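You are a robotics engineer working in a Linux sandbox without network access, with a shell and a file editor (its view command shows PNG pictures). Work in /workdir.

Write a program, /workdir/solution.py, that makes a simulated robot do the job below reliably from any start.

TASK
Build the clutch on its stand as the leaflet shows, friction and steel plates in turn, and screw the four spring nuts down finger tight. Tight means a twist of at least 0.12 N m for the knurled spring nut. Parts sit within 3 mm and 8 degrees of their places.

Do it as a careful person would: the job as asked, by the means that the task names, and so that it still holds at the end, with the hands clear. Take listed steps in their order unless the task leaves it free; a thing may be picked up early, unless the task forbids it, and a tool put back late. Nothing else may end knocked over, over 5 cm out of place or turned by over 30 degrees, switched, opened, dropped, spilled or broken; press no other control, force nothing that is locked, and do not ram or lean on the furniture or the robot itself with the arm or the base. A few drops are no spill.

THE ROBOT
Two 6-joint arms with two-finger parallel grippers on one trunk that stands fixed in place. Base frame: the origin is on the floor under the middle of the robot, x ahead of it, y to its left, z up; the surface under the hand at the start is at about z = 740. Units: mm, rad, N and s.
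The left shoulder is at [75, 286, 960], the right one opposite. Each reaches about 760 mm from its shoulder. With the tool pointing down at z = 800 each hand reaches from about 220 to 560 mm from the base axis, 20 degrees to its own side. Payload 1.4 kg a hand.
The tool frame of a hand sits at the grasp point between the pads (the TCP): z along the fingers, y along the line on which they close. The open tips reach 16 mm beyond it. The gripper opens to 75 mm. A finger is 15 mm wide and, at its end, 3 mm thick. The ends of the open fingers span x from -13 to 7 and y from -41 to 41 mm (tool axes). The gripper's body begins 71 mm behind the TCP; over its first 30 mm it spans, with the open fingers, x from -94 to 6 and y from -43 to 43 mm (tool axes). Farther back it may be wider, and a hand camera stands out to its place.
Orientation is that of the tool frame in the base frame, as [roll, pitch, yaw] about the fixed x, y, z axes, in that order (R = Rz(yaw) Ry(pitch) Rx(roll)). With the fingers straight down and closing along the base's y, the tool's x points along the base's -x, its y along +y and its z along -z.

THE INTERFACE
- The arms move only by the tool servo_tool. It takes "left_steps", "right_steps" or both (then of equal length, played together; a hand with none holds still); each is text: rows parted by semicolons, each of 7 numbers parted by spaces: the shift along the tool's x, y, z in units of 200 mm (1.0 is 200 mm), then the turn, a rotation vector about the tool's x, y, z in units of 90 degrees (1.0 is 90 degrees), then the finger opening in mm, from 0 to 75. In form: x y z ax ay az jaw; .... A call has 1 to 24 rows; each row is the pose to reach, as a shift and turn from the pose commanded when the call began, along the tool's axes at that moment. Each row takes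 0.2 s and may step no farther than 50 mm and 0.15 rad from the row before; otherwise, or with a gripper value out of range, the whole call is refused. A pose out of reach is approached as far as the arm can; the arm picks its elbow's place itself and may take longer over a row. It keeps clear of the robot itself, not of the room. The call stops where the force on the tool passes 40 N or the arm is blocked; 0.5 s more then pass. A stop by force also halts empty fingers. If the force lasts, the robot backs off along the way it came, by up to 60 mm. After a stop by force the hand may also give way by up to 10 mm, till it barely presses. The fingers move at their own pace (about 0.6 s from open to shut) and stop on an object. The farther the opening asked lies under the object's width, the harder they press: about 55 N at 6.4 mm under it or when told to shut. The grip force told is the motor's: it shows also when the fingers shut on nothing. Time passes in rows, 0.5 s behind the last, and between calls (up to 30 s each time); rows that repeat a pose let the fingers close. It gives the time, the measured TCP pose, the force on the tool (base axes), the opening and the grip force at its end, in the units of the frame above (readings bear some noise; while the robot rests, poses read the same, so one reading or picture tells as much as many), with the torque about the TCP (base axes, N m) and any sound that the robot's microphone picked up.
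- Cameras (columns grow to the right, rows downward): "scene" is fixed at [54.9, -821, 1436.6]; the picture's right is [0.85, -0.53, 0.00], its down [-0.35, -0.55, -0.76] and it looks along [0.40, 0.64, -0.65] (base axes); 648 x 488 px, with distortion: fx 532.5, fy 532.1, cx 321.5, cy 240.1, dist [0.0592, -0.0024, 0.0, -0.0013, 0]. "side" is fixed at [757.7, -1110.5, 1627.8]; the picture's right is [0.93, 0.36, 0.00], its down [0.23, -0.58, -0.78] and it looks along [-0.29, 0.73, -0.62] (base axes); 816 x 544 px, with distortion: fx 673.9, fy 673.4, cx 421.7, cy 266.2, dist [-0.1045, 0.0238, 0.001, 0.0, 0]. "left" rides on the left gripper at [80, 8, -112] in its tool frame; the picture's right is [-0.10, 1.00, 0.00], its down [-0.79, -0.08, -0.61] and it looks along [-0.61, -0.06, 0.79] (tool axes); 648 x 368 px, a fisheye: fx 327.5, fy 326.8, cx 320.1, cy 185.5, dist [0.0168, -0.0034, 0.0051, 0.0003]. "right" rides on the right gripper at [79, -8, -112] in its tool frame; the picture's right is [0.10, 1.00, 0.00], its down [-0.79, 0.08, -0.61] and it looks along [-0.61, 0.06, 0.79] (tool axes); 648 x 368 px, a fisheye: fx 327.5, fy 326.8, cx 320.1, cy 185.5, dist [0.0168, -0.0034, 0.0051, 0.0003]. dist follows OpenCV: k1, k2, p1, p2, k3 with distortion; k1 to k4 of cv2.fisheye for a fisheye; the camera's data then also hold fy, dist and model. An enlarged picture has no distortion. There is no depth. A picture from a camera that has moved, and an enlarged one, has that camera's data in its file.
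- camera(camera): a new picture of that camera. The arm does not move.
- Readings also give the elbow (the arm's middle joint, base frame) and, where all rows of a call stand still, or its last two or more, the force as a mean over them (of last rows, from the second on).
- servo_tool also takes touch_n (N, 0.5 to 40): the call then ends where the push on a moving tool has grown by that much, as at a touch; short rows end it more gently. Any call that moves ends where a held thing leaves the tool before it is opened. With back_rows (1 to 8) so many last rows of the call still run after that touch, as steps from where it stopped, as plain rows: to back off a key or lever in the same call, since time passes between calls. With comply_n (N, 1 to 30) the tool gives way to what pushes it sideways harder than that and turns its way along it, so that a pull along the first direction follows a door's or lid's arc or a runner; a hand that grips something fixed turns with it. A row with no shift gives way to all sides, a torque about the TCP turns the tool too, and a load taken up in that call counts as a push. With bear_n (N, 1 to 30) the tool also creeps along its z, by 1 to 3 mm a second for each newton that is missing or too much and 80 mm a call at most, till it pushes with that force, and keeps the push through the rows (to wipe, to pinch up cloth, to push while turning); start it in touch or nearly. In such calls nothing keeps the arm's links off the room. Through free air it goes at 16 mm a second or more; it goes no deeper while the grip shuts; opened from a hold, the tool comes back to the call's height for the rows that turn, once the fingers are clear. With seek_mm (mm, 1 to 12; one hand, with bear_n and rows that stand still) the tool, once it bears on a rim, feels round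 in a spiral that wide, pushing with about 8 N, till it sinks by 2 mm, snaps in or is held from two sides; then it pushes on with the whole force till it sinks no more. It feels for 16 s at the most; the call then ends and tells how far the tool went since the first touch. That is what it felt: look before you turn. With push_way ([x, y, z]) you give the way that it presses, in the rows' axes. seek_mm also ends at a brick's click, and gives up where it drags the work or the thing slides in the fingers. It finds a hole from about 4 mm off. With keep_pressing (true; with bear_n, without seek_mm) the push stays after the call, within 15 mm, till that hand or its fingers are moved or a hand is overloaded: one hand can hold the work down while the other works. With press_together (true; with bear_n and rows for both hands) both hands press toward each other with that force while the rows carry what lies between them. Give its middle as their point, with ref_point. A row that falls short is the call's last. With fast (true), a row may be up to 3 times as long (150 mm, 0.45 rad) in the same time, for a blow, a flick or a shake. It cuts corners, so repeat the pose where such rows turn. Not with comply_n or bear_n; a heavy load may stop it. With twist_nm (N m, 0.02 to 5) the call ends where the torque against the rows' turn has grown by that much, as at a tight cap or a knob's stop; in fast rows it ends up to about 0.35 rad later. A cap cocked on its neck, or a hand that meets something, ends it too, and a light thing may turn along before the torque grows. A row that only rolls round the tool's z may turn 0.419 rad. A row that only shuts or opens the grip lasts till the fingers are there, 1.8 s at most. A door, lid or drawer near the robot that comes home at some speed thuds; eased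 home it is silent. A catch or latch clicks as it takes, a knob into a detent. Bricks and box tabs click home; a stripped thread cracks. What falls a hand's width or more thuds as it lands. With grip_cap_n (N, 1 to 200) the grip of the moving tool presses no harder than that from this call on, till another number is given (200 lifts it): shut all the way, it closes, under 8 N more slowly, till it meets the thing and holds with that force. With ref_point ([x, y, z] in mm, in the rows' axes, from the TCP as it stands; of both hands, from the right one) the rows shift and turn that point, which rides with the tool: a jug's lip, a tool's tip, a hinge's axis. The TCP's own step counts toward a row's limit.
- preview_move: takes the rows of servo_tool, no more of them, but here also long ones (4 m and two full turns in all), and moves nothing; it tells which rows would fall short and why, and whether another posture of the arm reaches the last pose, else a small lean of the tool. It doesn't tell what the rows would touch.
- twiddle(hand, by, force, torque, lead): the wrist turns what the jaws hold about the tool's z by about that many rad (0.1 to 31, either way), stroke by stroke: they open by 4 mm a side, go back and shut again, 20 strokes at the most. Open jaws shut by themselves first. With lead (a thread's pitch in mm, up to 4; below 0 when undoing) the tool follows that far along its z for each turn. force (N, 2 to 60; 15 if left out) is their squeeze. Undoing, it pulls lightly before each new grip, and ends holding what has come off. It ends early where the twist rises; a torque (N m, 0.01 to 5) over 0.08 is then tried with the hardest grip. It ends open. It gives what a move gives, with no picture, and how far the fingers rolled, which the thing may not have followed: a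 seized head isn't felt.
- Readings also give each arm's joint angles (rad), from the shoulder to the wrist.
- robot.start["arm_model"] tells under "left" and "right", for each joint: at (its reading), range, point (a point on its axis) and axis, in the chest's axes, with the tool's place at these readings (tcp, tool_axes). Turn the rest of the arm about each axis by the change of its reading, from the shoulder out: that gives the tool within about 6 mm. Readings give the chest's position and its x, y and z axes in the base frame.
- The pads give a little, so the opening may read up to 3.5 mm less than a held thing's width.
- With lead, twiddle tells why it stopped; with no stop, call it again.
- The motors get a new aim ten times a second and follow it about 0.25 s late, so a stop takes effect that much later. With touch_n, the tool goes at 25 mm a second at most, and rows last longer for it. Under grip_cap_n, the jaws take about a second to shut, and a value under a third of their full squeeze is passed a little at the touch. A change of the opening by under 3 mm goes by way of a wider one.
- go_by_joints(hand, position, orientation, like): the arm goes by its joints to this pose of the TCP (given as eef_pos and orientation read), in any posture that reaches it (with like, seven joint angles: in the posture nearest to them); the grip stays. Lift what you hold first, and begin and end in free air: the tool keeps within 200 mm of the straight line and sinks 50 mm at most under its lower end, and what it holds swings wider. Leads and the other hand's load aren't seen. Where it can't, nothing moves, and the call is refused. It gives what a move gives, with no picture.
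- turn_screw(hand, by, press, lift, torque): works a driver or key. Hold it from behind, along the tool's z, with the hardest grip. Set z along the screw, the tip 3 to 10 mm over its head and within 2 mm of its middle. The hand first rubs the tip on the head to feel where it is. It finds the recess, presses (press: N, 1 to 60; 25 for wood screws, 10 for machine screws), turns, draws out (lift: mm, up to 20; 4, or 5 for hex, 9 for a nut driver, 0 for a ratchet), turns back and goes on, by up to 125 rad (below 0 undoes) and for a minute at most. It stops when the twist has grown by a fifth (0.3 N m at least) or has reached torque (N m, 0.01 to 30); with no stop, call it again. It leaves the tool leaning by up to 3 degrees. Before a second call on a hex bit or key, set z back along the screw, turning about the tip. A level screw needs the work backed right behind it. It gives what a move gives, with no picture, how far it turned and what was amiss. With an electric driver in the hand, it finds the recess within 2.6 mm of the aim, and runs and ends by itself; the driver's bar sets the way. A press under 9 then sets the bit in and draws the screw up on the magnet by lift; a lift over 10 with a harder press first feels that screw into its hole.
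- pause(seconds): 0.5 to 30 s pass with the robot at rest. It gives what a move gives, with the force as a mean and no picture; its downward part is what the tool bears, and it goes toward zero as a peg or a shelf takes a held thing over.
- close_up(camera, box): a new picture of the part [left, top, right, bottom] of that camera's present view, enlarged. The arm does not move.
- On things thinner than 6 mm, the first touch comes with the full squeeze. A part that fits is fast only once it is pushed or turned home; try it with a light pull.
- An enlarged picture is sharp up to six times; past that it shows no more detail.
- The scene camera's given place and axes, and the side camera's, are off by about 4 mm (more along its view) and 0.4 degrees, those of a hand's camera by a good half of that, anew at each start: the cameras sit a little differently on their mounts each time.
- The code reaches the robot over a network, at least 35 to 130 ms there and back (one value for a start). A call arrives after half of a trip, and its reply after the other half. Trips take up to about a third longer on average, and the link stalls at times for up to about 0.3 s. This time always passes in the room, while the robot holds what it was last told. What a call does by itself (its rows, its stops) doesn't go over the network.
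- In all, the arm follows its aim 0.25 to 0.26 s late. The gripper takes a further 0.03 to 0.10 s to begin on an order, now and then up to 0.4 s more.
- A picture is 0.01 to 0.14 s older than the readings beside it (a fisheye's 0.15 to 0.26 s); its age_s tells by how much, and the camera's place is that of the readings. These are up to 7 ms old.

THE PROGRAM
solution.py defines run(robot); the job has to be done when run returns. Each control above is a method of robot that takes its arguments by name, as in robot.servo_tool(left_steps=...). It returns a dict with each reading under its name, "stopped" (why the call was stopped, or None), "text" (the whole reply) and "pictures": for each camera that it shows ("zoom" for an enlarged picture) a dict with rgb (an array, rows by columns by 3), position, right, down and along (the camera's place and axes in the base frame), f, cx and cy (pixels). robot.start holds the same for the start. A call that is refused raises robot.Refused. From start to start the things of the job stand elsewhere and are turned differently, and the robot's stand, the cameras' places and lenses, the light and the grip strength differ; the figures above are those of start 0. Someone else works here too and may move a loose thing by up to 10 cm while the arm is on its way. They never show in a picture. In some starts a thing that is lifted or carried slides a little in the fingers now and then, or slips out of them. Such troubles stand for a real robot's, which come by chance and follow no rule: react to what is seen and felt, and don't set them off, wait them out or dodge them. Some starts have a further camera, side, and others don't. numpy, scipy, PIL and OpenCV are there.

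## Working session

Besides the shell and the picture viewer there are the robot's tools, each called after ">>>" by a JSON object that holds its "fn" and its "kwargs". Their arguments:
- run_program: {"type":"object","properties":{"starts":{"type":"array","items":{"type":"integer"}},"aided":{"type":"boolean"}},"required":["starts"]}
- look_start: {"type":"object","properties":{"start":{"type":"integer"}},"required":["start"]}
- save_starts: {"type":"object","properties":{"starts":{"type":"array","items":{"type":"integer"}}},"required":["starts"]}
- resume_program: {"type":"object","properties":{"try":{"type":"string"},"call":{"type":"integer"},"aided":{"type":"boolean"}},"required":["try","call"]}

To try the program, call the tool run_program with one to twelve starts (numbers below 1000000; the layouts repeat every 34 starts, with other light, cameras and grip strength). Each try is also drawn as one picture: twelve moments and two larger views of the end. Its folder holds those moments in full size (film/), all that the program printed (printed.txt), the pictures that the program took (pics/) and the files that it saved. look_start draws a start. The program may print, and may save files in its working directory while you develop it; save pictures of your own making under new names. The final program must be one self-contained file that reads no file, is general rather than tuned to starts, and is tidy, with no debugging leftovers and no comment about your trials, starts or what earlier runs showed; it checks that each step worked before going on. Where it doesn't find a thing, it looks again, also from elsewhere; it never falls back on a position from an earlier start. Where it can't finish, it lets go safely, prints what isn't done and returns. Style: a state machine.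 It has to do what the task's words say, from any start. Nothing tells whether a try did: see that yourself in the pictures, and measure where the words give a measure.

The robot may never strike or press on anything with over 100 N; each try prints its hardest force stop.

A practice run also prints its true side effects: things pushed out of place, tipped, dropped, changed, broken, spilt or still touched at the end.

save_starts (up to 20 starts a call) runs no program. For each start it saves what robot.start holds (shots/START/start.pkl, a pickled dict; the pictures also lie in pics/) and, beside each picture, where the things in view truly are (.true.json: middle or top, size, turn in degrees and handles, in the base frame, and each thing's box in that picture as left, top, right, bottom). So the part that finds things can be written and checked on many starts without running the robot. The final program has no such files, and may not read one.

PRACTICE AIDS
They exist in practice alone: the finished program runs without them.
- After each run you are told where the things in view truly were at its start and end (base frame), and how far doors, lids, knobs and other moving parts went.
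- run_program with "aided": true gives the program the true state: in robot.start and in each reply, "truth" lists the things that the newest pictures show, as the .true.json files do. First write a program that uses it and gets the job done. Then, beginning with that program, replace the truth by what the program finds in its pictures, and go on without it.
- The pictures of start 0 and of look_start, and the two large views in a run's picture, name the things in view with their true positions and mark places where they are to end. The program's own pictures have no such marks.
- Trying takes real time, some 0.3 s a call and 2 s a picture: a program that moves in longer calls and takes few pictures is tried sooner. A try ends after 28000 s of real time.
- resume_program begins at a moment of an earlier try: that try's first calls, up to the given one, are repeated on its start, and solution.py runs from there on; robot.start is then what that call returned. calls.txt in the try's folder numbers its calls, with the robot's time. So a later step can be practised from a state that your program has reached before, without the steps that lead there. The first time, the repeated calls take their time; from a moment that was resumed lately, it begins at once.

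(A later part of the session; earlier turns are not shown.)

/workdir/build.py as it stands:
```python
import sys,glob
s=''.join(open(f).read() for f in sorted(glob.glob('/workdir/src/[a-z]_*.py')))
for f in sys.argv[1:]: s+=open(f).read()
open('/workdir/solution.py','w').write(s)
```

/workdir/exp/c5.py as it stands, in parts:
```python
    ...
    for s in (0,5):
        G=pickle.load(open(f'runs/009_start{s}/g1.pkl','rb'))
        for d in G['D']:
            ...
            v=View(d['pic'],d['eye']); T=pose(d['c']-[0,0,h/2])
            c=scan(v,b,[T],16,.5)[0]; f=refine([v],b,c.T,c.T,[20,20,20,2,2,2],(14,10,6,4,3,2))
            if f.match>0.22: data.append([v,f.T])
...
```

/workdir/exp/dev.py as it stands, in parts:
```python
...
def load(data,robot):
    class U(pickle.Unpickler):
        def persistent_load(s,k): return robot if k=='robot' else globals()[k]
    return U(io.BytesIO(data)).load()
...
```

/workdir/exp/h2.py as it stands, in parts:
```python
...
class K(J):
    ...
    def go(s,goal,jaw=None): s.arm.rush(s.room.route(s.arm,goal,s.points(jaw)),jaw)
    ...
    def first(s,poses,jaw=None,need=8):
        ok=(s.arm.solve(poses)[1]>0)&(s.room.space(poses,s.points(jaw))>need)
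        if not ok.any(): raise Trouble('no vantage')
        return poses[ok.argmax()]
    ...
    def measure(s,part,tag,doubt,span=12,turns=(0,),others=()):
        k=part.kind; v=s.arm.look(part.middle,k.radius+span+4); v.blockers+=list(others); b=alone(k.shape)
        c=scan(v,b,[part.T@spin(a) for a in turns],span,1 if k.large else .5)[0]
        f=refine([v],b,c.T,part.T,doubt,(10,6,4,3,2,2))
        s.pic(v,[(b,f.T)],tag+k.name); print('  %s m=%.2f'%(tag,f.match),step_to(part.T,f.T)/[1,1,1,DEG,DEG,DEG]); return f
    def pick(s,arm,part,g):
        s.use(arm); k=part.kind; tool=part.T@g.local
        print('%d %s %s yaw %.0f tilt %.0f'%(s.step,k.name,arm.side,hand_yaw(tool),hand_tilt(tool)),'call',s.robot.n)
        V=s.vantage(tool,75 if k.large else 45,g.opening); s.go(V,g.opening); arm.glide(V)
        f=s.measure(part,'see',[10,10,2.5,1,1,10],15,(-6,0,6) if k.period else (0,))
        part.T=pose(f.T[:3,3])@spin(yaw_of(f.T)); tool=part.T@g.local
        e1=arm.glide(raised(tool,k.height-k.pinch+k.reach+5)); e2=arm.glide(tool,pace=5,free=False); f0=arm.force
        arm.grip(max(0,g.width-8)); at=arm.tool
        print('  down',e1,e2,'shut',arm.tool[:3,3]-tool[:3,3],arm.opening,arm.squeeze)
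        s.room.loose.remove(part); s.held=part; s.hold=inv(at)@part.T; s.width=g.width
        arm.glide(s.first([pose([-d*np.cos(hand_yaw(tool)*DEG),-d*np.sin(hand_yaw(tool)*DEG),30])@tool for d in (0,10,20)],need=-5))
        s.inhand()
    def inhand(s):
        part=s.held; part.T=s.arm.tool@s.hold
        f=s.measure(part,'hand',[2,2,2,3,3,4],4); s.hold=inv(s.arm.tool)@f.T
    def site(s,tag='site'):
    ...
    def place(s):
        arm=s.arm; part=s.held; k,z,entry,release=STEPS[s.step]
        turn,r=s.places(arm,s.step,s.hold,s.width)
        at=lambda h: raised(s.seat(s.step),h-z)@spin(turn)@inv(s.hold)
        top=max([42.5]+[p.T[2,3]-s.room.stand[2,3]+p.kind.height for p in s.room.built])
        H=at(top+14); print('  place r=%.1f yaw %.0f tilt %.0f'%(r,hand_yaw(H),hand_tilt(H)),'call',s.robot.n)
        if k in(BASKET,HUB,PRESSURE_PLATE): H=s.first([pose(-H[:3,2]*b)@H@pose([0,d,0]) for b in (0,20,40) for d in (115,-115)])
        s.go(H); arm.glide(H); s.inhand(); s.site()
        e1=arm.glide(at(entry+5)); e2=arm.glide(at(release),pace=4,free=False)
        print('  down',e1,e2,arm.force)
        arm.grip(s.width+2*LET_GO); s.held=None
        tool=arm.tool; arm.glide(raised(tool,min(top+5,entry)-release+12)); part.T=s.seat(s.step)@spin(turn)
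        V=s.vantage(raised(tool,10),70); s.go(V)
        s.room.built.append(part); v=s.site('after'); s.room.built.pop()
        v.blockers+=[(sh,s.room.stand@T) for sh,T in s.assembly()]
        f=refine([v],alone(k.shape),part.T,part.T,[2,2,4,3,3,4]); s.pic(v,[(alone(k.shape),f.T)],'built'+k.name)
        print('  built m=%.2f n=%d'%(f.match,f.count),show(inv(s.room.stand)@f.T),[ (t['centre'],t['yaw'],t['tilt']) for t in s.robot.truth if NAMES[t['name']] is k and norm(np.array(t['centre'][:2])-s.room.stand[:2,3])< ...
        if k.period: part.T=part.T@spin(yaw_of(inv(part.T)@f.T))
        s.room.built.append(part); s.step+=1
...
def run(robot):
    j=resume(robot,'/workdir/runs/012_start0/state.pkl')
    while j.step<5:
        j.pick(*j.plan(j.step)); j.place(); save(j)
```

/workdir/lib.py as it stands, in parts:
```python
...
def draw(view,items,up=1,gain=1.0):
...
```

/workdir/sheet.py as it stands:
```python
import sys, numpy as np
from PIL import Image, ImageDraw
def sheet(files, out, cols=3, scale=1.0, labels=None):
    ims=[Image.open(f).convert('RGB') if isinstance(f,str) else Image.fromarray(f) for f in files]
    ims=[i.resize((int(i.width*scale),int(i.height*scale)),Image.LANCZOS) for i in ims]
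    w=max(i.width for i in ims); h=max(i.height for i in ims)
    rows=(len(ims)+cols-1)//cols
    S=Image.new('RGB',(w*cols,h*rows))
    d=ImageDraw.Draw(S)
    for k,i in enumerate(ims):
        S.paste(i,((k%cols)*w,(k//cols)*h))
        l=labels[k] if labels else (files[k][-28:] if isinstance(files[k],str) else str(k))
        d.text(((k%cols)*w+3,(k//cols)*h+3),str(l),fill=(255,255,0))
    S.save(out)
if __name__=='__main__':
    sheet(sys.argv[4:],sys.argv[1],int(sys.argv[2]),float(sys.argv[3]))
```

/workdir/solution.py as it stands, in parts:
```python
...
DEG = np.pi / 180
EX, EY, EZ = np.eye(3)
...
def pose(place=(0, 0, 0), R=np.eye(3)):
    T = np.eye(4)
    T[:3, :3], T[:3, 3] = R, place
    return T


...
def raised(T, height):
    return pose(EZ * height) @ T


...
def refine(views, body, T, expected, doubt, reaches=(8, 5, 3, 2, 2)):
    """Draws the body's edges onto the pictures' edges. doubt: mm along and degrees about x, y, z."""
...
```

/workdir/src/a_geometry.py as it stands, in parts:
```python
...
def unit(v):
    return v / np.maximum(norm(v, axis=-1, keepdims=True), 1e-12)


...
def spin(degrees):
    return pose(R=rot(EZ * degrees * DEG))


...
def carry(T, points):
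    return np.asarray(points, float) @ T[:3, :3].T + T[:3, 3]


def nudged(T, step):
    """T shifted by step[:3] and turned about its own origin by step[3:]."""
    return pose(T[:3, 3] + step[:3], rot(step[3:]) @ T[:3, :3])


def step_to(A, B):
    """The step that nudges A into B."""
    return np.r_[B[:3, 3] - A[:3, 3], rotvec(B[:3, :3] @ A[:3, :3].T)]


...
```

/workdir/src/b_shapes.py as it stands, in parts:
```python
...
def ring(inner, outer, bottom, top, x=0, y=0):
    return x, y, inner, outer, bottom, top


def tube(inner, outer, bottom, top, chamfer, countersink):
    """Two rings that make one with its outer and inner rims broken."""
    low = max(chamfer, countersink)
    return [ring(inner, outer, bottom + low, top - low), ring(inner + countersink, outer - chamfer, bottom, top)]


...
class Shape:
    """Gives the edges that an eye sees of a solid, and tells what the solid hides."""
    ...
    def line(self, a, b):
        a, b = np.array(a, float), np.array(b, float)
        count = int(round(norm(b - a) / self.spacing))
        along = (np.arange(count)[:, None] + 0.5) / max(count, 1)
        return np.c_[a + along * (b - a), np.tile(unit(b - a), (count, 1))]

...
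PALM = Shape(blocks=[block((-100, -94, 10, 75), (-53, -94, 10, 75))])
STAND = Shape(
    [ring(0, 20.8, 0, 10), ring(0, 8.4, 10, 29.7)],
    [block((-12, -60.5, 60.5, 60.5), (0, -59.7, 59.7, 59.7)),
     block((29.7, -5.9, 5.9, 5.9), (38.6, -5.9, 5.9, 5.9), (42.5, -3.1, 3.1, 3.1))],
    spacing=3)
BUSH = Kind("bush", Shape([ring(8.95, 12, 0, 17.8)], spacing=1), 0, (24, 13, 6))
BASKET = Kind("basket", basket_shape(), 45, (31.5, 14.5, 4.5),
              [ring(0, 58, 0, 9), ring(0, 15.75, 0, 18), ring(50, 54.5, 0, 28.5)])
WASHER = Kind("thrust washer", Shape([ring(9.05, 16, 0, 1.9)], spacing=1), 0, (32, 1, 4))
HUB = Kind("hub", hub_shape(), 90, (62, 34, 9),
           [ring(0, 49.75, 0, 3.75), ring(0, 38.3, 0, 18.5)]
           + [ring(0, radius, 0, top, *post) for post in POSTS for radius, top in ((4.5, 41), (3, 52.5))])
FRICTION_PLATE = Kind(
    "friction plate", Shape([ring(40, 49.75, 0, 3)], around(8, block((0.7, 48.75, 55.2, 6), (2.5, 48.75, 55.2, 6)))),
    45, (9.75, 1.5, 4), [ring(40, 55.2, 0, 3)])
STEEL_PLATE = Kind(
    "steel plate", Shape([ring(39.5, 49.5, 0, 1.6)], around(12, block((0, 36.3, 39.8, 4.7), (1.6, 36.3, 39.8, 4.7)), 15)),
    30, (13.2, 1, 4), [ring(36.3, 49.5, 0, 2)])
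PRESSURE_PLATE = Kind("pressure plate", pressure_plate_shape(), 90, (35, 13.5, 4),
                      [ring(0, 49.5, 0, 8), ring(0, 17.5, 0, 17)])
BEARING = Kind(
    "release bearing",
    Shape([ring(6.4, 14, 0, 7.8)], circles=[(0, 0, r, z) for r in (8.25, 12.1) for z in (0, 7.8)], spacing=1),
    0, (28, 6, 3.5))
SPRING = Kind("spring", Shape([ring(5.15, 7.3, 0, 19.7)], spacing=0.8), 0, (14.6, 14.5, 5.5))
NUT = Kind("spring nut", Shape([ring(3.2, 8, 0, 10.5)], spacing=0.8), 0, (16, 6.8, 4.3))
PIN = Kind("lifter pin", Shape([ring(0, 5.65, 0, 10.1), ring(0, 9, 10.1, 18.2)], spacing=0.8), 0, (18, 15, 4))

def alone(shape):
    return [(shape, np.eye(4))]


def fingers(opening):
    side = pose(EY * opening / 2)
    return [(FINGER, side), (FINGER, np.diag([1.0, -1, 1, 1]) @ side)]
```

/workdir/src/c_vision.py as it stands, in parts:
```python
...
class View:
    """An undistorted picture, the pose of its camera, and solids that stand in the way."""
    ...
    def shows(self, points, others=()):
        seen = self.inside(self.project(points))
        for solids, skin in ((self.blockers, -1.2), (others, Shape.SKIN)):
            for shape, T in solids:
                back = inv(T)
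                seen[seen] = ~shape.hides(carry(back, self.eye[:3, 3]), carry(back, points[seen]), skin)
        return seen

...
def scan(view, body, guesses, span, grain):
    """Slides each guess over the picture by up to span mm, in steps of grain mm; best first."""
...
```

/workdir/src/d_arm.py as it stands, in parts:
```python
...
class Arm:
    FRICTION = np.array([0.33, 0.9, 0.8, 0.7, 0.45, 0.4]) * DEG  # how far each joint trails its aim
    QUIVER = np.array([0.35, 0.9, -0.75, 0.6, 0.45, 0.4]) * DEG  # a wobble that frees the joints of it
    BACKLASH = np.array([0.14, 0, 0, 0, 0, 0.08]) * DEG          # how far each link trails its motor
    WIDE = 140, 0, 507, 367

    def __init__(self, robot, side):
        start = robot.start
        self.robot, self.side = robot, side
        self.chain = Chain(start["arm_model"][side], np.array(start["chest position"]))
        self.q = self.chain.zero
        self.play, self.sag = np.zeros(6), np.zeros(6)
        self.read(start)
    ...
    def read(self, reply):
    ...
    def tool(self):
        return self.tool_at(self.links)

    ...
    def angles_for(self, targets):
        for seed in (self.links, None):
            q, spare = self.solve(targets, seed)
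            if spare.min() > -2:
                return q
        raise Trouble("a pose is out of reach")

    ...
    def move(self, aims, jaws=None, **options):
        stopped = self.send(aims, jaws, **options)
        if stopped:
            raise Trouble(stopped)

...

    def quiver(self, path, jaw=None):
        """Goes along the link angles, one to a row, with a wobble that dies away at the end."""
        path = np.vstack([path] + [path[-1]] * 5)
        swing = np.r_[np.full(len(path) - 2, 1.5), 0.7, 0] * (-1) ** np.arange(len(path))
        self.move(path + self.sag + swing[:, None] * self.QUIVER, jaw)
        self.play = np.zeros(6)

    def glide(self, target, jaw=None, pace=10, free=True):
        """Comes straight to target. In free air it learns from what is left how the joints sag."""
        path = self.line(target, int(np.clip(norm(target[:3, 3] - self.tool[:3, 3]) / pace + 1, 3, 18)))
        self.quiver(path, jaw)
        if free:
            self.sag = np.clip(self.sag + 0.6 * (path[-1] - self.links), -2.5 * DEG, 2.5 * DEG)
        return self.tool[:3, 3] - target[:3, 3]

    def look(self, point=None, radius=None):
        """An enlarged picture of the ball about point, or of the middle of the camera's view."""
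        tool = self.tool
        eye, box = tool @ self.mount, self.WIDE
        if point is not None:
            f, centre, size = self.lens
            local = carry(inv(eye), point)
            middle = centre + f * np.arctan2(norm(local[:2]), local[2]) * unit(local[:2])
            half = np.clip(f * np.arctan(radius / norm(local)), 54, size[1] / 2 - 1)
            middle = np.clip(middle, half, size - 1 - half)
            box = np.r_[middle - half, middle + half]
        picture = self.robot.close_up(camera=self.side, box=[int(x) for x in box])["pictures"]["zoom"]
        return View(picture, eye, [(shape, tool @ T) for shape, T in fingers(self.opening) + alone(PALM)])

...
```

```bash
cd /workdir && sed -i "s/            c=scan(v,b,\[T\],16,.5)\[0\]; f=/            if not scan(v,b,[T],16,.5): continue\n            c=scan(v,b,[T],16,.5)[0]; f=/" exp/c5.py && time python3 exp/c5.py
```

```text
bronze bush 5
0.402 {'ri': 9.1, 'h': 18.1, 'c': 0.9, 'k': 0.3}
  z [747.01 751.7  750.78 768.51 819.82] tilt [0.55 0.72 0.63 1.14 1.56]
thrust washer 2
0.448 {'ri': 9.0, 'h': 1.8}
  z [754.11 751.43] tilt [0.52 1.  ]
release bearing 2
0.534 {'ri': 6.0, 'h': 8.0, 'a': 8.25, 'b': 12.0, 'c': 0.3, 'k': 0.4}
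  z [737.21 736.49] tilt [0.65 1.17]
clutch spring 6
0.363 {'ri': 5.45, 'h': 19.9, 'c': 0.7}
  z [746.01 745.47 745.82 745.38 746.87 745.91] tilt [2.55 1.11 0.77 1.   3.52 2.6 ]
nut 8
0.459 {'ri': 2.6, 'h': 11.7, 'c': 0.6, 'k': 0.6}
  z [733.41 733.75 745.39 745.26 746.71 745.9  746.88 747.44] tilt [0.61 0.97 0.72 0.74 0.74 0.44 0.19 0.39]
lifter pin 4
0.479 {'sr': 5.65, 'sz': 10.2, 'hz': 18.3, 's0': -0.1}
  z [746.98 746.6  748.84 748.08] tilt [1.02 0.81 0.55 3.39]
real	0m6.369s
user	0m6.141s
sys	0m0.372s
```

View /workdir/v/a.png

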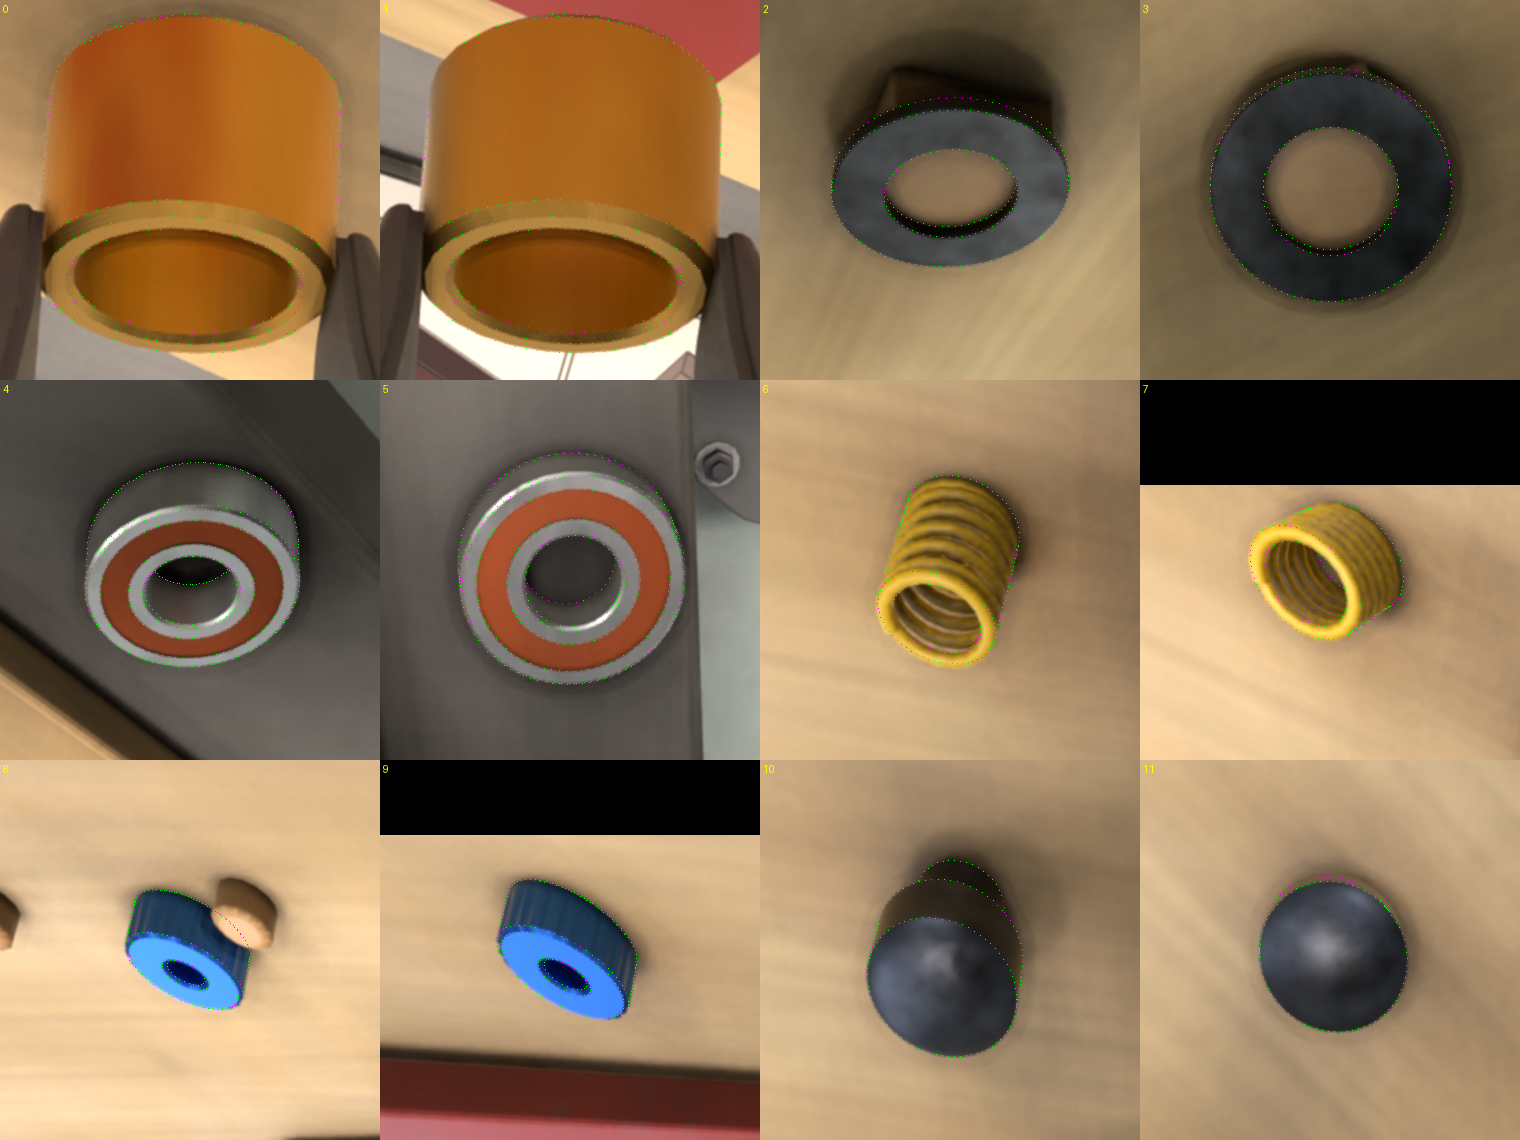

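```bash
cd /workdir && python3 - <<'E'
s=open('src/b_shapes.py').read()
s=s.replace('Shape([ring(8.95, 12, 0, 17.8)], spacing=1)','Shape(tube(8.85, 12, 0, 18, 1, 0.7), spacing=1)')
s=s.replace('ring(9.05, 16, 0, 1.9)','ring(9, 16, 0, 1.9)')
s=s.replace('Shape([ring(6.4, 14, 0, 7.8)], circles=[(0, 0, r, z) for r in (8.25, 12.1) for z in (0, 7.8)], spacing=1)','Shape(tube(6.05, 14, 0, 8, 0.35, 0.4), circles=[(0, 0, r, z) for r in (8.25, 12) for z in (0, 8)], spacing=1)')
s=s.replace('Shape([ring(5.15, 7.3, 0, 19.7)], spacing=0.8), 0, (14.6, 14.5, 5.5))','Shape([ring(5.45, 7.3, 0.7, 19.3)], spacing=0.8), 0, (14.6, 14, 5.5), [ring(0, 7.3, 0, 20)])')
s=s.replace('Shape([ring(3.2, 8, 0, 10.5)], spacing=0.8), 0, (16, 6.8, 4.3))','Shape(tube(2.6, 8, 0, 11.8, 0.6, 0.6), spacing=0.8), 0, (16, 7.5, 5))')
s=s.replace('ring(0, 5.65, 0, 10.1), ring(0, 9, 10.1, 18.2)','ring(0, 5.65, 0, 10.2), ring(0, 9, 10.2, 18.3)')
s=s.replace('(24, 13, 6)','(24, 11, 6)').replace('(31.5, 14.5, 4.5)','(31.5, 14, 5)').replace('(35, 13.5, 4)','(35, 13, 5)')
open('src/b_shapes.py','w').write(s)
s=open('src/d_arm.py').read()
a=s.index('    def quiver'); b=s.index('    def look')
s=s[:a]+'''    def quiver(self, path, jaw=None):
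        """Goes along the link angles, one to a row, with a wobble that dies away at the end."""
        swing = np.r_[np.full(len(path), self.SWING[0]), self.SWING]
        swing[-2::-2] *= -1
        path = np.vstack([path] + [path[-1]] * len(self.SWING))
        self.move(path + self.sag + swing[:, None] * self.QUIVER, jaw)
        self.play = np.zeros(6)

    def glide(self, target, jaw=None, pace=10):
        """Goes straight toward target, and tells how far from it the tool came to rest."""
        self.quiver(self.line(target, int(np.clip(norm(target[:3, 3] - self.tool[:3, 3]) / pace + 1, 1, 16))), jaw)
        return self.tool[:3, 3] - target[:3, 3]

    def settle(self, target, within=(0.8, 1.0), jaw=None, tries=4):
        """Comes to within so many mm, level and in height, of a target in free air, learning how the joints sag."""
        goal = self.angles_for([target])[0]
        for _ in range(tries):
            long_way = norm(target[:3, 3] - self.tool[:3, 3]) > 8
            miss = self.glide(target, jaw)
            self.sag = np.clip(self.sag + (0.3 if long_way else 0.6) * (goal - self.links), -2.5 * DEG, 2.5 * DEG)
            if norm(miss[:2]) < within[0] and abs(miss[2]) < within[1]:
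                break
        return miss

'''+s[b:]
s=s.replace('''    WIDE = 140''','''    SWING = 2, 2, 1.7, 1.4, 1.1, 0.7, 0
    WIDE = 140''')
open('src/d_arm.py','w').write(s)
s=open('exp/h2.py').read()
s=s.replace("s.go(V,g.opening); arm.glide(V)","s.go(V,g.opening); arm.settle(V,tries=1)")
s=s.replace("e1=arm.glide(raised(tool,k.height-k.pinch+k.reach+5)); e2=arm.glide(tool,pace=5,free=False); f0=arm.force",
"e1=arm.settle(raised(tool,min(14,k.height-k.pinch+k.reach+4)),(1.5,1.5)); e2=arm.glide(raised(tool,-1),pace=5)-EZ\n        if e2[2]>1: e2=np.r_[e2,arm.glide(raised(tool,-e2[2]*.7))-EZ*e2[2]*.7]")
s=s.replace("arm.glide(s.first([pose([-d","arm.settle(s.first([pose([-d").replace("need=-5))","need=-5),tries=1)")
s=s.replace("s.go(H); arm.glide(H);","s.go(H); arm.settle(H,tries=1);")
s=s.replace("e1=arm.glide(at(entry+5)); e2=arm.glide(at(release),pace=4,free=False)","e1=arm.settle(at(entry+4)); e2=arm.glide(at(release-1),pace=4)-EZ")
s=s.replace("f=refine([v],b,c.T,part.T,doubt,(10,6,4,3,2,2))","f=refine([v],b,c.T,part.T,doubt,(14,10,6,4,3,2,2))").replace("[2,2,2,3,3,4],4)","[3,3,3,4,4,4],4)")
s=s.replace("while j.step<5","while j.step<6")
open('exp/h2.py','w').write(s)
E
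python3 build.py exp/dev.py exp/h1.py exp/h2.py && python3 -c "import ast;ast.parse(open('solution.py').read())"
```

```text
(no output)
```

>>> {"fn": "resume_program", "kwargs": {"try": "012_start0", "call": 26, "aided": true}}

```text
start 0: the program crashed; ended at 206 s after 87 calls; force stops 0; side effects: none; picture: runs/015_start0/film.png
truly, at the start (base frame, mm): bronze bush middle [540.0, -20.0, 759.0], turned -179.0 degrees; clutch basket middle [357.0, 105.0, 764.0], turned -90.0 degrees; thrust washer middle [313.0, 2.0, 758.0], turned -90.0 degrees; clutch hub middle [295.0, -331.0, 776.0], turned 158.0 degrees; friction plate middle [513.0, 105.0, 758.0], turned -90.0 degrees; steel plate middle [513.0, -470.0, 758.0], turned -90.0 degrees; friction plate middle [513.0, 250.0, 758.0], turned -90.0 degrees; steel plate middle [357.0, -470.0, 758.0], turned -90.0 degrees; friction plate middle [357.0, 250.0, 758.0], turned -90.0 degrees; pressure plate middle [542.0, -334.0, 759.0], turned 31.0 degrees; release bearing middle [247.0, -58.0, 744.0], turned 67.0 degrees; clutch spring middle [240.0, 56.0, 750.0], turned -15.0 degrees; clutch spring middle [434.0, -346.0, 760.0], turned -107.0 degrees; clutch spring middle [416.0, -311.0, 760.0], turned -122.0 degrees; clutch spring middle [437.0, -245.0, 760.0], turned 157.0 degrees; lifter pin middle [418.0, -388.0, 760.0], turned 16.0 degrees
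truly, at the end (base frame, mm): bronze bush middle [499.0, -113.0, 785.0], turned 161.0 degrees; clutch basket middle [531.0, -48.0, 780.0], turned -174.0 degrees; thrust washer middle [499.0, -113.0, 795.0], turned -92.0 degrees; clutch hub middle [511.0, -127.0, 818.0], turned 85.0 degrees; friction plate middle [510.0, 104.0, 758.0], turned -90.0 degrees; steel plate middle [514.0, -471.0, 758.0], turned -90.0 degrees; friction plate middle [509.0, 249.0, 758.0], turned -90.0 degrees; steel plate middle [361.0, -472.0, 758.0], turned -90.0 degrees; friction plate middle [355.0, 248.0, 758.0], turned -90.0 degrees; pressure plate middle [542.0, -335.0, 759.0], turned 31.0 degrees; release bearing middle [247.0, -58.0, 744.0], turned 67.0 degrees; clutch spring middle [240.0, 56.0, 750.0], turned -15.0 degrees; clutch spring middle [436.0, -347.0, 760.0], turned -106.0 degrees; clutch spring middle [419.0, -313.0, 760.0], turned -121.0 degrees; clutch spring middle [438.0, -246.0, 760.0], turned 158.0 degrees; lifter pin middle [421.0, -390.0, 760.0], turned 17.0 degrees
2.  11.7]
  after m=0.41 [-0.3  0.2  0.3 -0.2  0.6  0.3]
  built m=0.49 n=130 [   1.     0.5    9.2    1.4    0.1 -180. ] [([500.0, -110.0, 785.0], 165.0, 0)]
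1 basket right yaw 61 tilt 15 call 48
  see m=0.31 [-3.   1.8  3.4  0.7  0.3  0. ]
  down [ 0.6  0.7 -1. ] [0.5 0.5 0.8] shut [0.5 0.5 0.7] 31.0 54.7
  hand m=0.28 [ 0.2  0.3 -0.9  0.9  0.2 -0.2]
  place r=13.6 yaw 31 tilt 14 call 57
  hand m=0.29 [-0.   0.   0.   0.1 -0.1 -0. ]
  site m=0.48 [-0.1  2.4 -0.4  0.9  0.  -0. ]
  down [-29.4  39.    3.1] [-26.8  42.9  28. ] [-9.4 10.7  7.6]
  after m=0.08 [ 2.6 -2.8 -0.7 -0.2 -0.2  0.2]
  built m=0.08 n=382 [   0.3    0.     9.8   -0.3   -0.4 -120. ] []
2 thrust washer right yaw 46 tilt 15 call 70
  see m=0.40 [-2.2  2.3 -1.5  0.5  0.3 -3.1]
  down [ 7.9 -1.4  0.7] [ 4.9 -0.7  0.5] shut [3.8 1.1 0.5] 30.6 54.4
  hand m=0.10 [ 1.8  0.3  2.2  1.8  1.7 -0. ]
  place r=10.7 yaw 31 tilt 16 call 81
  hand m=0.11 [ 0.7 -0.2  0.9  0.4 -0.4  0. ]
  site m=0.14 [-2.6 -1.8 -0.3 -0.1 -0.3  0.3]
  down [-0.1  0.5  1.9] [ 2.3 -0.4  5.2] [-2.1  0.   0.9]
  after m=0.09 [-0.9  1.2  0.3 -0.4 -0.1  0.3]
  built m=0.20 n=111 [  -0.7   -0.2   27.9    1.1    0.6 -105. ] [([500.0, -113.0, 801.0], -103.0, 32)]
3 hub right yaw 24 tilt -0 call 94
  see m=0.45 [ 1.1 -6.1 -4.2 -0.6  0.5  0.5]
  down [ 0.2 -0.5  0.4] [-0.3  0.2 -0. ] shut [-0.7  0.4 -0.1] 61.4 54.4
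  hand m=0.40 [-0.4  0.5 -4.3 -0.6  0.9 -0.1]
  place r=12.0 yaw -44 tilt 1 call 102
  hand m=0.38 [ 0.   0.  -0.1  0.  -0.1  0. ]
  site m=0.08 [ 2.9 -5.3  5.4 -0.1  0.6  0. ]
  down [-1.1 -0.8 -1.7] [ 2.8  1.4 13.3] [-2.4 -1.4  0. ]
Traceback (most recent call last):
  File "solution.py", line 1024, in run
    j.pick(*j.plan(j.step)); j.place(); save(j)
                             ~~~~~~~^^
  File "solution.py", line 1011, in place
    V=s.vantage(raised(tool,10),70); s.go(V)
  File "solution.py", line 940, in vantage
    return s.first([pose(unit(EZ*(1-k)-tool[:3,2]*k)*d*m)@tool for m in (1,1.3,1.6) for k in (.6,.9,.3,0)],jaw)
           ~~~~~~~^^^^^^^^^^^^^^^^^^^^^^^^^^^^^^^^^^^^^^^^^^^^^^^^^^^^^^^^^^^^^^^^^^^^^^^^^^^^^^^^^^^^^^^^^^^^^
  File "solution.py", line 937, in first
    if not ok.any(): raise Trouble('no vantage')
                     ^^^^^^^^^^^^^^^^^^^^^^^^^^^
<run_path>.Trouble: no vantage
```

```bash
cd /workdir && head -12 runs/015_start0/printed.txt; ls runs/015_start0/*.jpg | tr '\n' ' ' | sed 's#runs/015_start0/##g'; python3 sheet.py v/a.png 4 0.55 $(ls runs/015_start0/*.jpg | sed -n '3,4p;8,15p;19,20p'); sed -n '57,66p' runs/015_start0/calls.txt | tr '\n' ';'
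```

```text
0 bush right yaw 32 tilt 30 call 26
  see m=0.29 [-1.1  0.8 -0.5  0.2 -0.   4.5]
  down [-0.9  0.7 -0.1] [ 0.7  1.7  2.9  0.7  0.9 -0.4] shut [ 0.6  1.3 -0.1] 22.7 54.7
  hand m=0.22 [-0.6  0.4  0.7  1.2 -1.3  0. ]
  place r=12.9 yaw 31 tilt 28 call 35
  hand m=0.35 [ 0.9  0.8 -1.2 -1.2  1.3  1.1]
  site m=0.43 [ 0.5 -0.5  1.   0.1 -0.2 -0.3]
  down [ 0.3 -1.2  0.8] [ 0.6  0.6 26.7] [-5.2 -2.  11.7]
  after m=0.41 [-0.3  0.2  0.3 -0.2  0.6  0.3]
  built m=0.49 n=130 [   1.     0.5    9.2    1.4    0.1 -180. ] [([500.0, -110.0, 785.0], 165.0, 0)]
1 basket right yaw 61 tilt 15 call 48
  see m=0.31 [-3.   1.8  3.4  0.7  0.3  0. ]
001_seebush.jpg 002_handbush.jpg 003_handbush.jpg 004_site.jpg 005_after.jpg 006_builtbush.jpg 007_seebasket.jpg 008_handbasket.jpg 009_handbasket.jpg 010_site.jpg 011_after.jpg 012_builtbasket.jpg 013_seethrustwasher.jpg 014_handthrustwasher.jpg 015_handthrustwasher.jpg 016_site.jpg 017_after.jpg 018_builtthrustwasher.jpg 019_seehub.jpg 020_handhub.jpg 021_handhub.jpg 022_site.jpg 57 91.6 s close_up;58 93.3 s servo_tool;59 95.7 s servo_tool;60 95.8 s close_up;61 96.0 s close_up;62 100.5 s servo_tool;63 103.7 s servo_tool;64 107.0 s servo_tool;65 110.3 s servo_tool;66 115.7 s servo_tool;
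```

View /workdir/v/a.png

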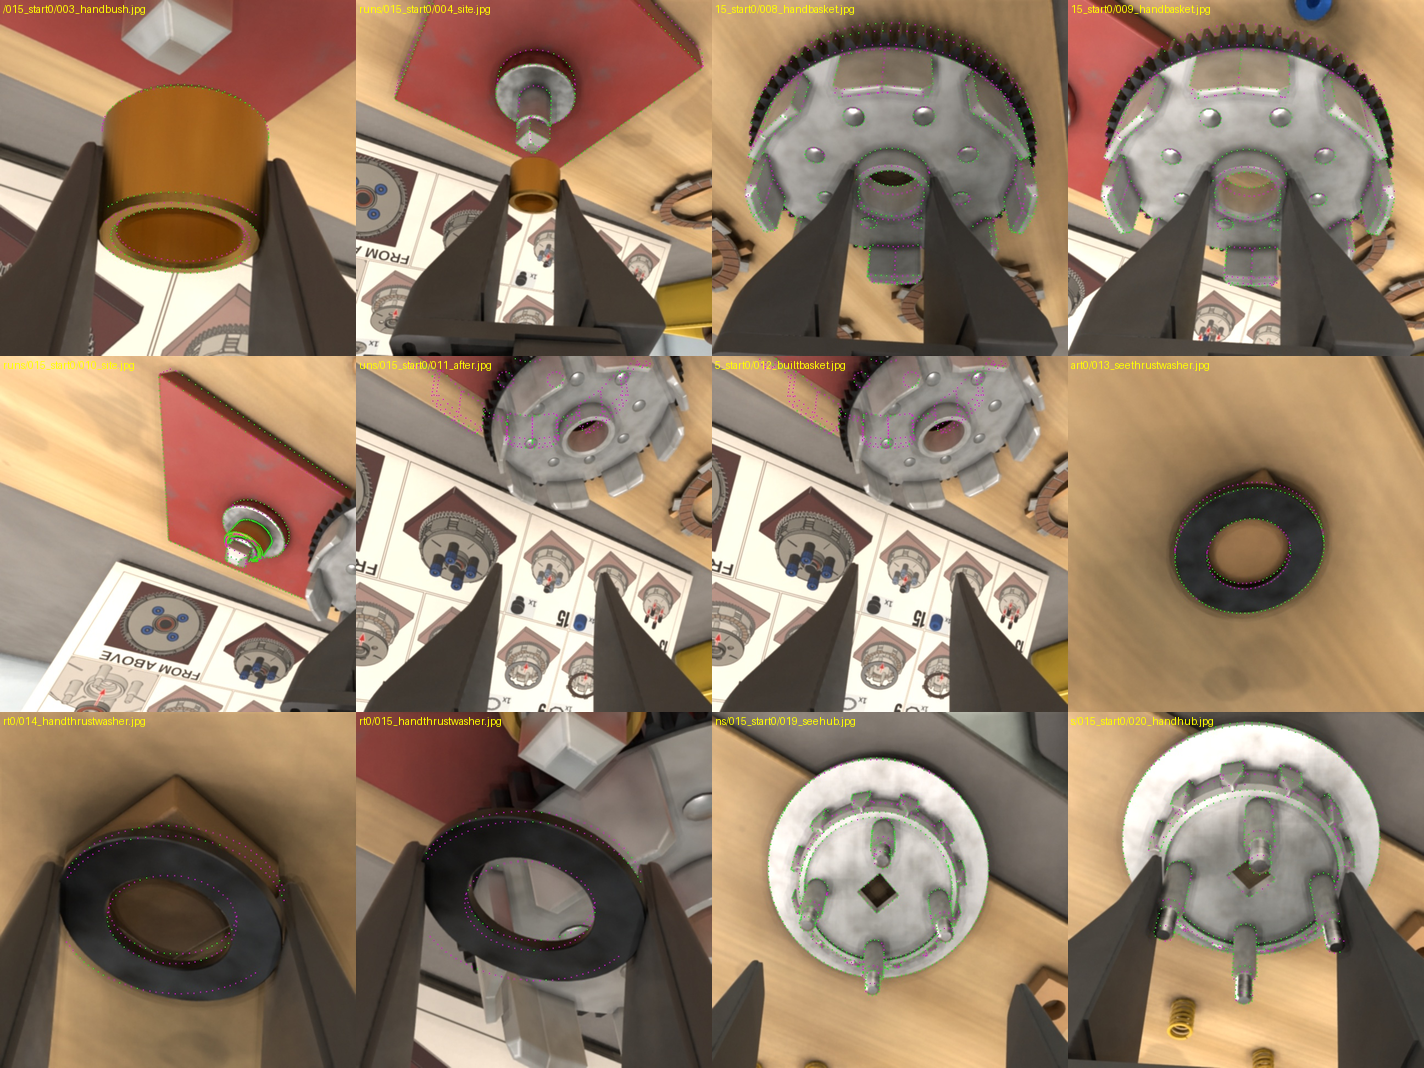

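```bash
cd /workdir && cat >> lib.py <<'E'
def pk(run,n):
    f=glob.glob(f'/workdir/runs/{run:03d}_*/{n:03d}_*.pk')[0]; d=pickle.load(open(f,'rb'))
    d['view']=View(d,d['eye'],[(sh,d['tool']@T) for sh,T in fingers(d['opening'])+alone(PALM)]); d['name']=f.split('/')[-1][4:-3]; return d
def show(T): return step_to(np.eye(4),T)/[1,1,1,DEG,DEG,DEG]
E
cat > exp/c6.py <<'E'
exec(open('lib.py').read())
ims=[]
for n,k,nm in ((7,BASKET,'basket'),(8,BASKET,'basket'),(9,BASKET,'basket'),(19,HUB,'hub'),(20,HUB,'hub'),(21,HUB,'hub'),(1,BUSH,'bush'),(2,BUSH,'bush'),(3,BUSH,'bush')):
    d=pk(15,n); v=d['view']; b=alone(k.shape); T=d['Ts'][0]
    f=refine([v],b,T,T,[20,20,20,5,5,5],(6,4,3,2,2))
    t=[t for t in d['truth'] if nm in t['name']][0]
    print(d['name'],'%.2f'%f.match,carry(f.T,EZ*k.height/2),show(f.T)[3:5],'truth',t['centre'],t['tilt'],'diff',carry(f.T,EZ*k.height/2)-t['centre'],'tool',d['tool'][:3,3])
    if n in(8,20): ims.append(draw(v,[(b,f.T)],1,1.1))
sheet(ims,'v/a.png',2,1.2)
E
python3 exp/c6.py
```

```text
seebasket 0.31 [348.47 109.27 769.91] [0.31 0.92] truth [357.0, 105.0, 764.0] 0 diff [-8.53  4.27  5.91] tool [342.66  94.84 854.07]
handbasket 0.28 [342.02 101.65 785.  ] [-2.02  0.71] truth [350.0, 98.0, 780.0] 2 diff [-7.98  3.65  5.  ] tool [340.9   99.42 797.94]
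handbasket 0.29 [435.18  -9.96 828.54] [-1.88  0.2 ] truth [441.0, -14.0, 826.0] 2 diff [-5.82  4.04  2.54] tool [433.04 -11.1  841.45]
seehub 0.44 [ 297.02 -334.94  774.17] [0.59 1.02] truth [299.0, -334.0, 776.0] 0 diff [-1.98 -0.94 -1.83] tool [ 290.25 -333.11  869.13]
handhub 0.40 [ 296.84 -333.66  798.21] [1.09 0.75] truth [299.0, -333.0, 800.0] 1 diff [-2.16 -0.66 -1.79] tool [ 290.66 -336.64  816.59]
handhub 0.39 [ 416.77 -190.95  843.68] [-0.41  0.22] truth [419.0, -193.0, 846.0] 1 diff [-2.23  2.05 -2.32] tool [ 411.46 -186.    861.96]
seebush 0.30 [535.19 -13.87 760.92] [0.01 0.36] truth [540.0, -20.0, 759.0] 0 diff [-4.81  6.13  1.92] tool [519.2  -27.56 814.31]
handbush 0.22 [529.8  -17.44 787.1 ] [0.84 1.23] truth [535.0, -23.0, 784.0] 1 diff [-5.2   5.56  3.1 ] tool [527.09 -19.45 798.76]
handbush 0.36 [ 498.17 -102.81  828.41] [-2.37 -1.84] truth [501.0, -107.0, 828.0] 2 diff [-2.83  4.19  0.41] tool [ 494.47 -105.25  841.3 ]
```

View /workdir/v/a.png

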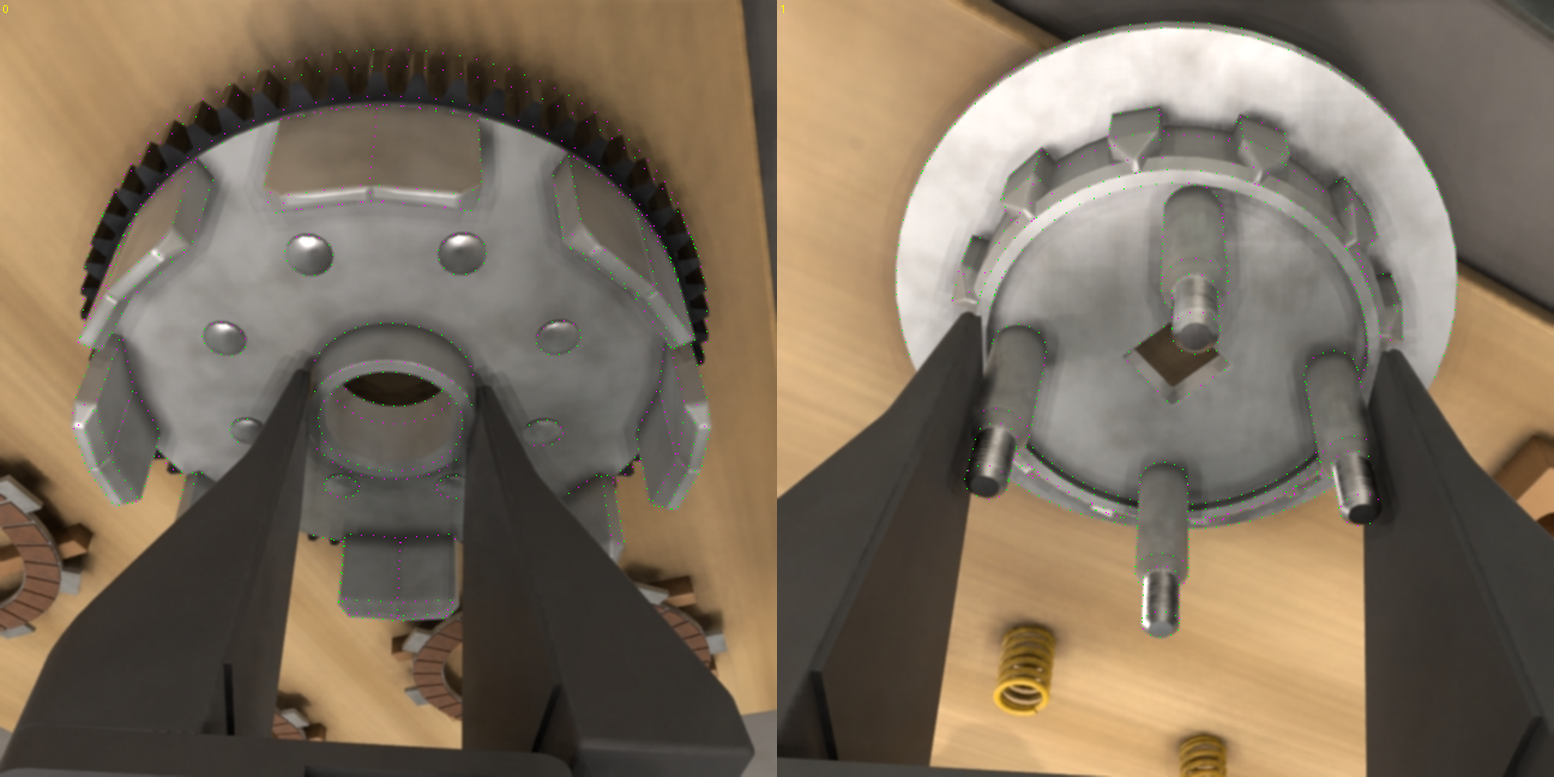

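```bash
cd /workdir && cat > exp/c7.py <<'E'
exec(open('lib.py').read())
N={'clutch basket':BASKET,'clutch hub':HUB,'friction plate':FRICTION_PLATE,'steel plate':STEEL_PLATE,'pressure plate':PRESSURE_PLATE,'thrust washer':WASHER,'release bearing':BEARING,'bronze bush':BUSH}
Z={'friction plate':757,'steel plate':757,'thrust washer':757}
obs=[];eyes=[]
for s in (0,5):
    G=pickle.load(open(f'runs/009_start{s}/g1.pkl','rb')); w=[t for t in G['truth'] if t['name']=='thrust washer'][0]['centre']
    items=[('stand',STAND,pose([w[0]+187,w[1]-112,762]),0)]
    for t in G['truth']:
        if t['name'] in N and not t['tilt']:
            k=N[t['name']]; z=Z.get(t['name'],750 if t['centre'][2]-k.height/2>745 else 740)
            items.append((t['name'],k.shape,pose([*t['centre'][:2],z])@spin(t['yaw']),k.period))
    for d in G['D']:
        if d['tag']!='survey': continue
        v=View(d['pic'],d['eye'],[(sh,d['tool']@T) for sh,T in fingers(75)+alone(PALM)]); o=[]
        for name,sh,T,per in items:
            if not v.shows(carry(T,sh.creases[::7,:3])).mean()>0.75: continue
            b=alone(sh); c=scan(v,b,[T],22,1)[0]; f=refine([v],b,c.T,c.T,[20,20,20,1,1,3],(6,4,3,2,2))
            if f.match>0.28: o.append((len(eyes),name,carry(inv(v.eye),f.T[:3,3]),T[:3,3]))
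        if len(o)>=3: obs+=o; eyes.append(v.eye)
names=sorted({o[1] for o in obs}); n=len(names); print(len(eyes),{k:sum(o[1]==k for o in obs) for k in names})
for zs in (0.01,3):
  def res(x):
    r=[]; E=[nudged(e,x[2*n+2+6*i:2*n+8+6*i]*[1,1,1,DEG,DEG,DEG]) for i,e in enumerate(eyes)]
    for i,name,p,X in obs:
        k=names.index(name); e=p*(1+x[k]/100)-carry(inv(E[i]),X+EZ*x[n+k]+(name=='stand')*np.r_[x[2*n:2*n+2],0]); u=unit(p); a=e@u
        r+=list((e-a*u)/0.4)+[a/(1 if name in('stand','clutch basket','clutch hub') or 'plate' in name else 3)]
    return np.r_[r,x[n:2*n]/np.array([3 if k=='stand' else zs for k in names]),x[2*n+2:]/np.tile([8,8,8,1,1,1],len(eyes))]
  R=least_squares(res,np.zeros(2*n+2+6*len(eyes)),loss='soft_l1'); sd=np.sqrt(np.diag(inv(R.jac.T@R.jac)))
  print('rms',np.sqrt(np.mean(R.fun[:4*len(obs)]**2)),R.x[2*n:2*n+2])
  for k,name in enumerate(names): print('%-16s scale %+.2f%% ±%.2f  dz %+.2f ±%.2f'%(name,R.x[k],sd[k],R.x[n+k],sd[n+k]))
E
time python3 exp/c7.py
```

```text
15 {'bronze bush': 9, 'clutch basket': 6, 'clutch hub': 3, 'friction plate': 13, 'pressure plate': 6, 'release bearing': 2, 'stand': 7, 'steel plate': 8, 'thrust washer': 4}
rms 0.572249283929078 [-0.28  0.  ]
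bronze bush      scale -3.34% ±0.38  dz -0.00 ±0.01
clutch basket    scale +1.71% ±0.16  dz -0.00 ±0.01
clutch hub       scale -0.02% ±0.22  dz -0.00 ±0.01
friction plate   scale -0.53% ±0.11  dz +0.00 ±0.01
pressure plate   scale -0.64% ±0.13  dz -0.00 ±0.01
release bearing  scale +0.40% ±0.60  dz +0.00 ±0.01
stand            scale +0.27% ±0.19  dz +3.12 ±0.81
steel plate      scale -0.23% ±0.17  dz +0.00 ±0.01
thrust washer    scale -1.65% ±0.47  dz +0.00 ±0.01
rms 0.5660101844707079 [-0.35  0.06]
bronze bush      scale -3.31% ±0.38  dz -1.55 ±1.19
clutch basket    scale +1.68% ±0.17  dz -1.04 ±1.23
clutch hub       scale +0.07% ±0.25  dz -0.43 ±1.44
friction plate   scale -0.52% ±0.10  dz -1.64 ±1.37
pressure plate   scale -0.61% ±0.13  dz -0.48 ±1.27
release bearing  scale +0.14% ±0.65  dz +1.05 ±1.59
stand            scale +0.26% ±0.19  dz +1.90 ±1.30
steel plate      scale -0.25% ±0.17  dz +0.90 ±1.49
thrust washer    scale -1.78% ±0.49  dz -0.16 ±1.24
real	0m19.849s
user	0m22.837s
sys	0m1.300s
```

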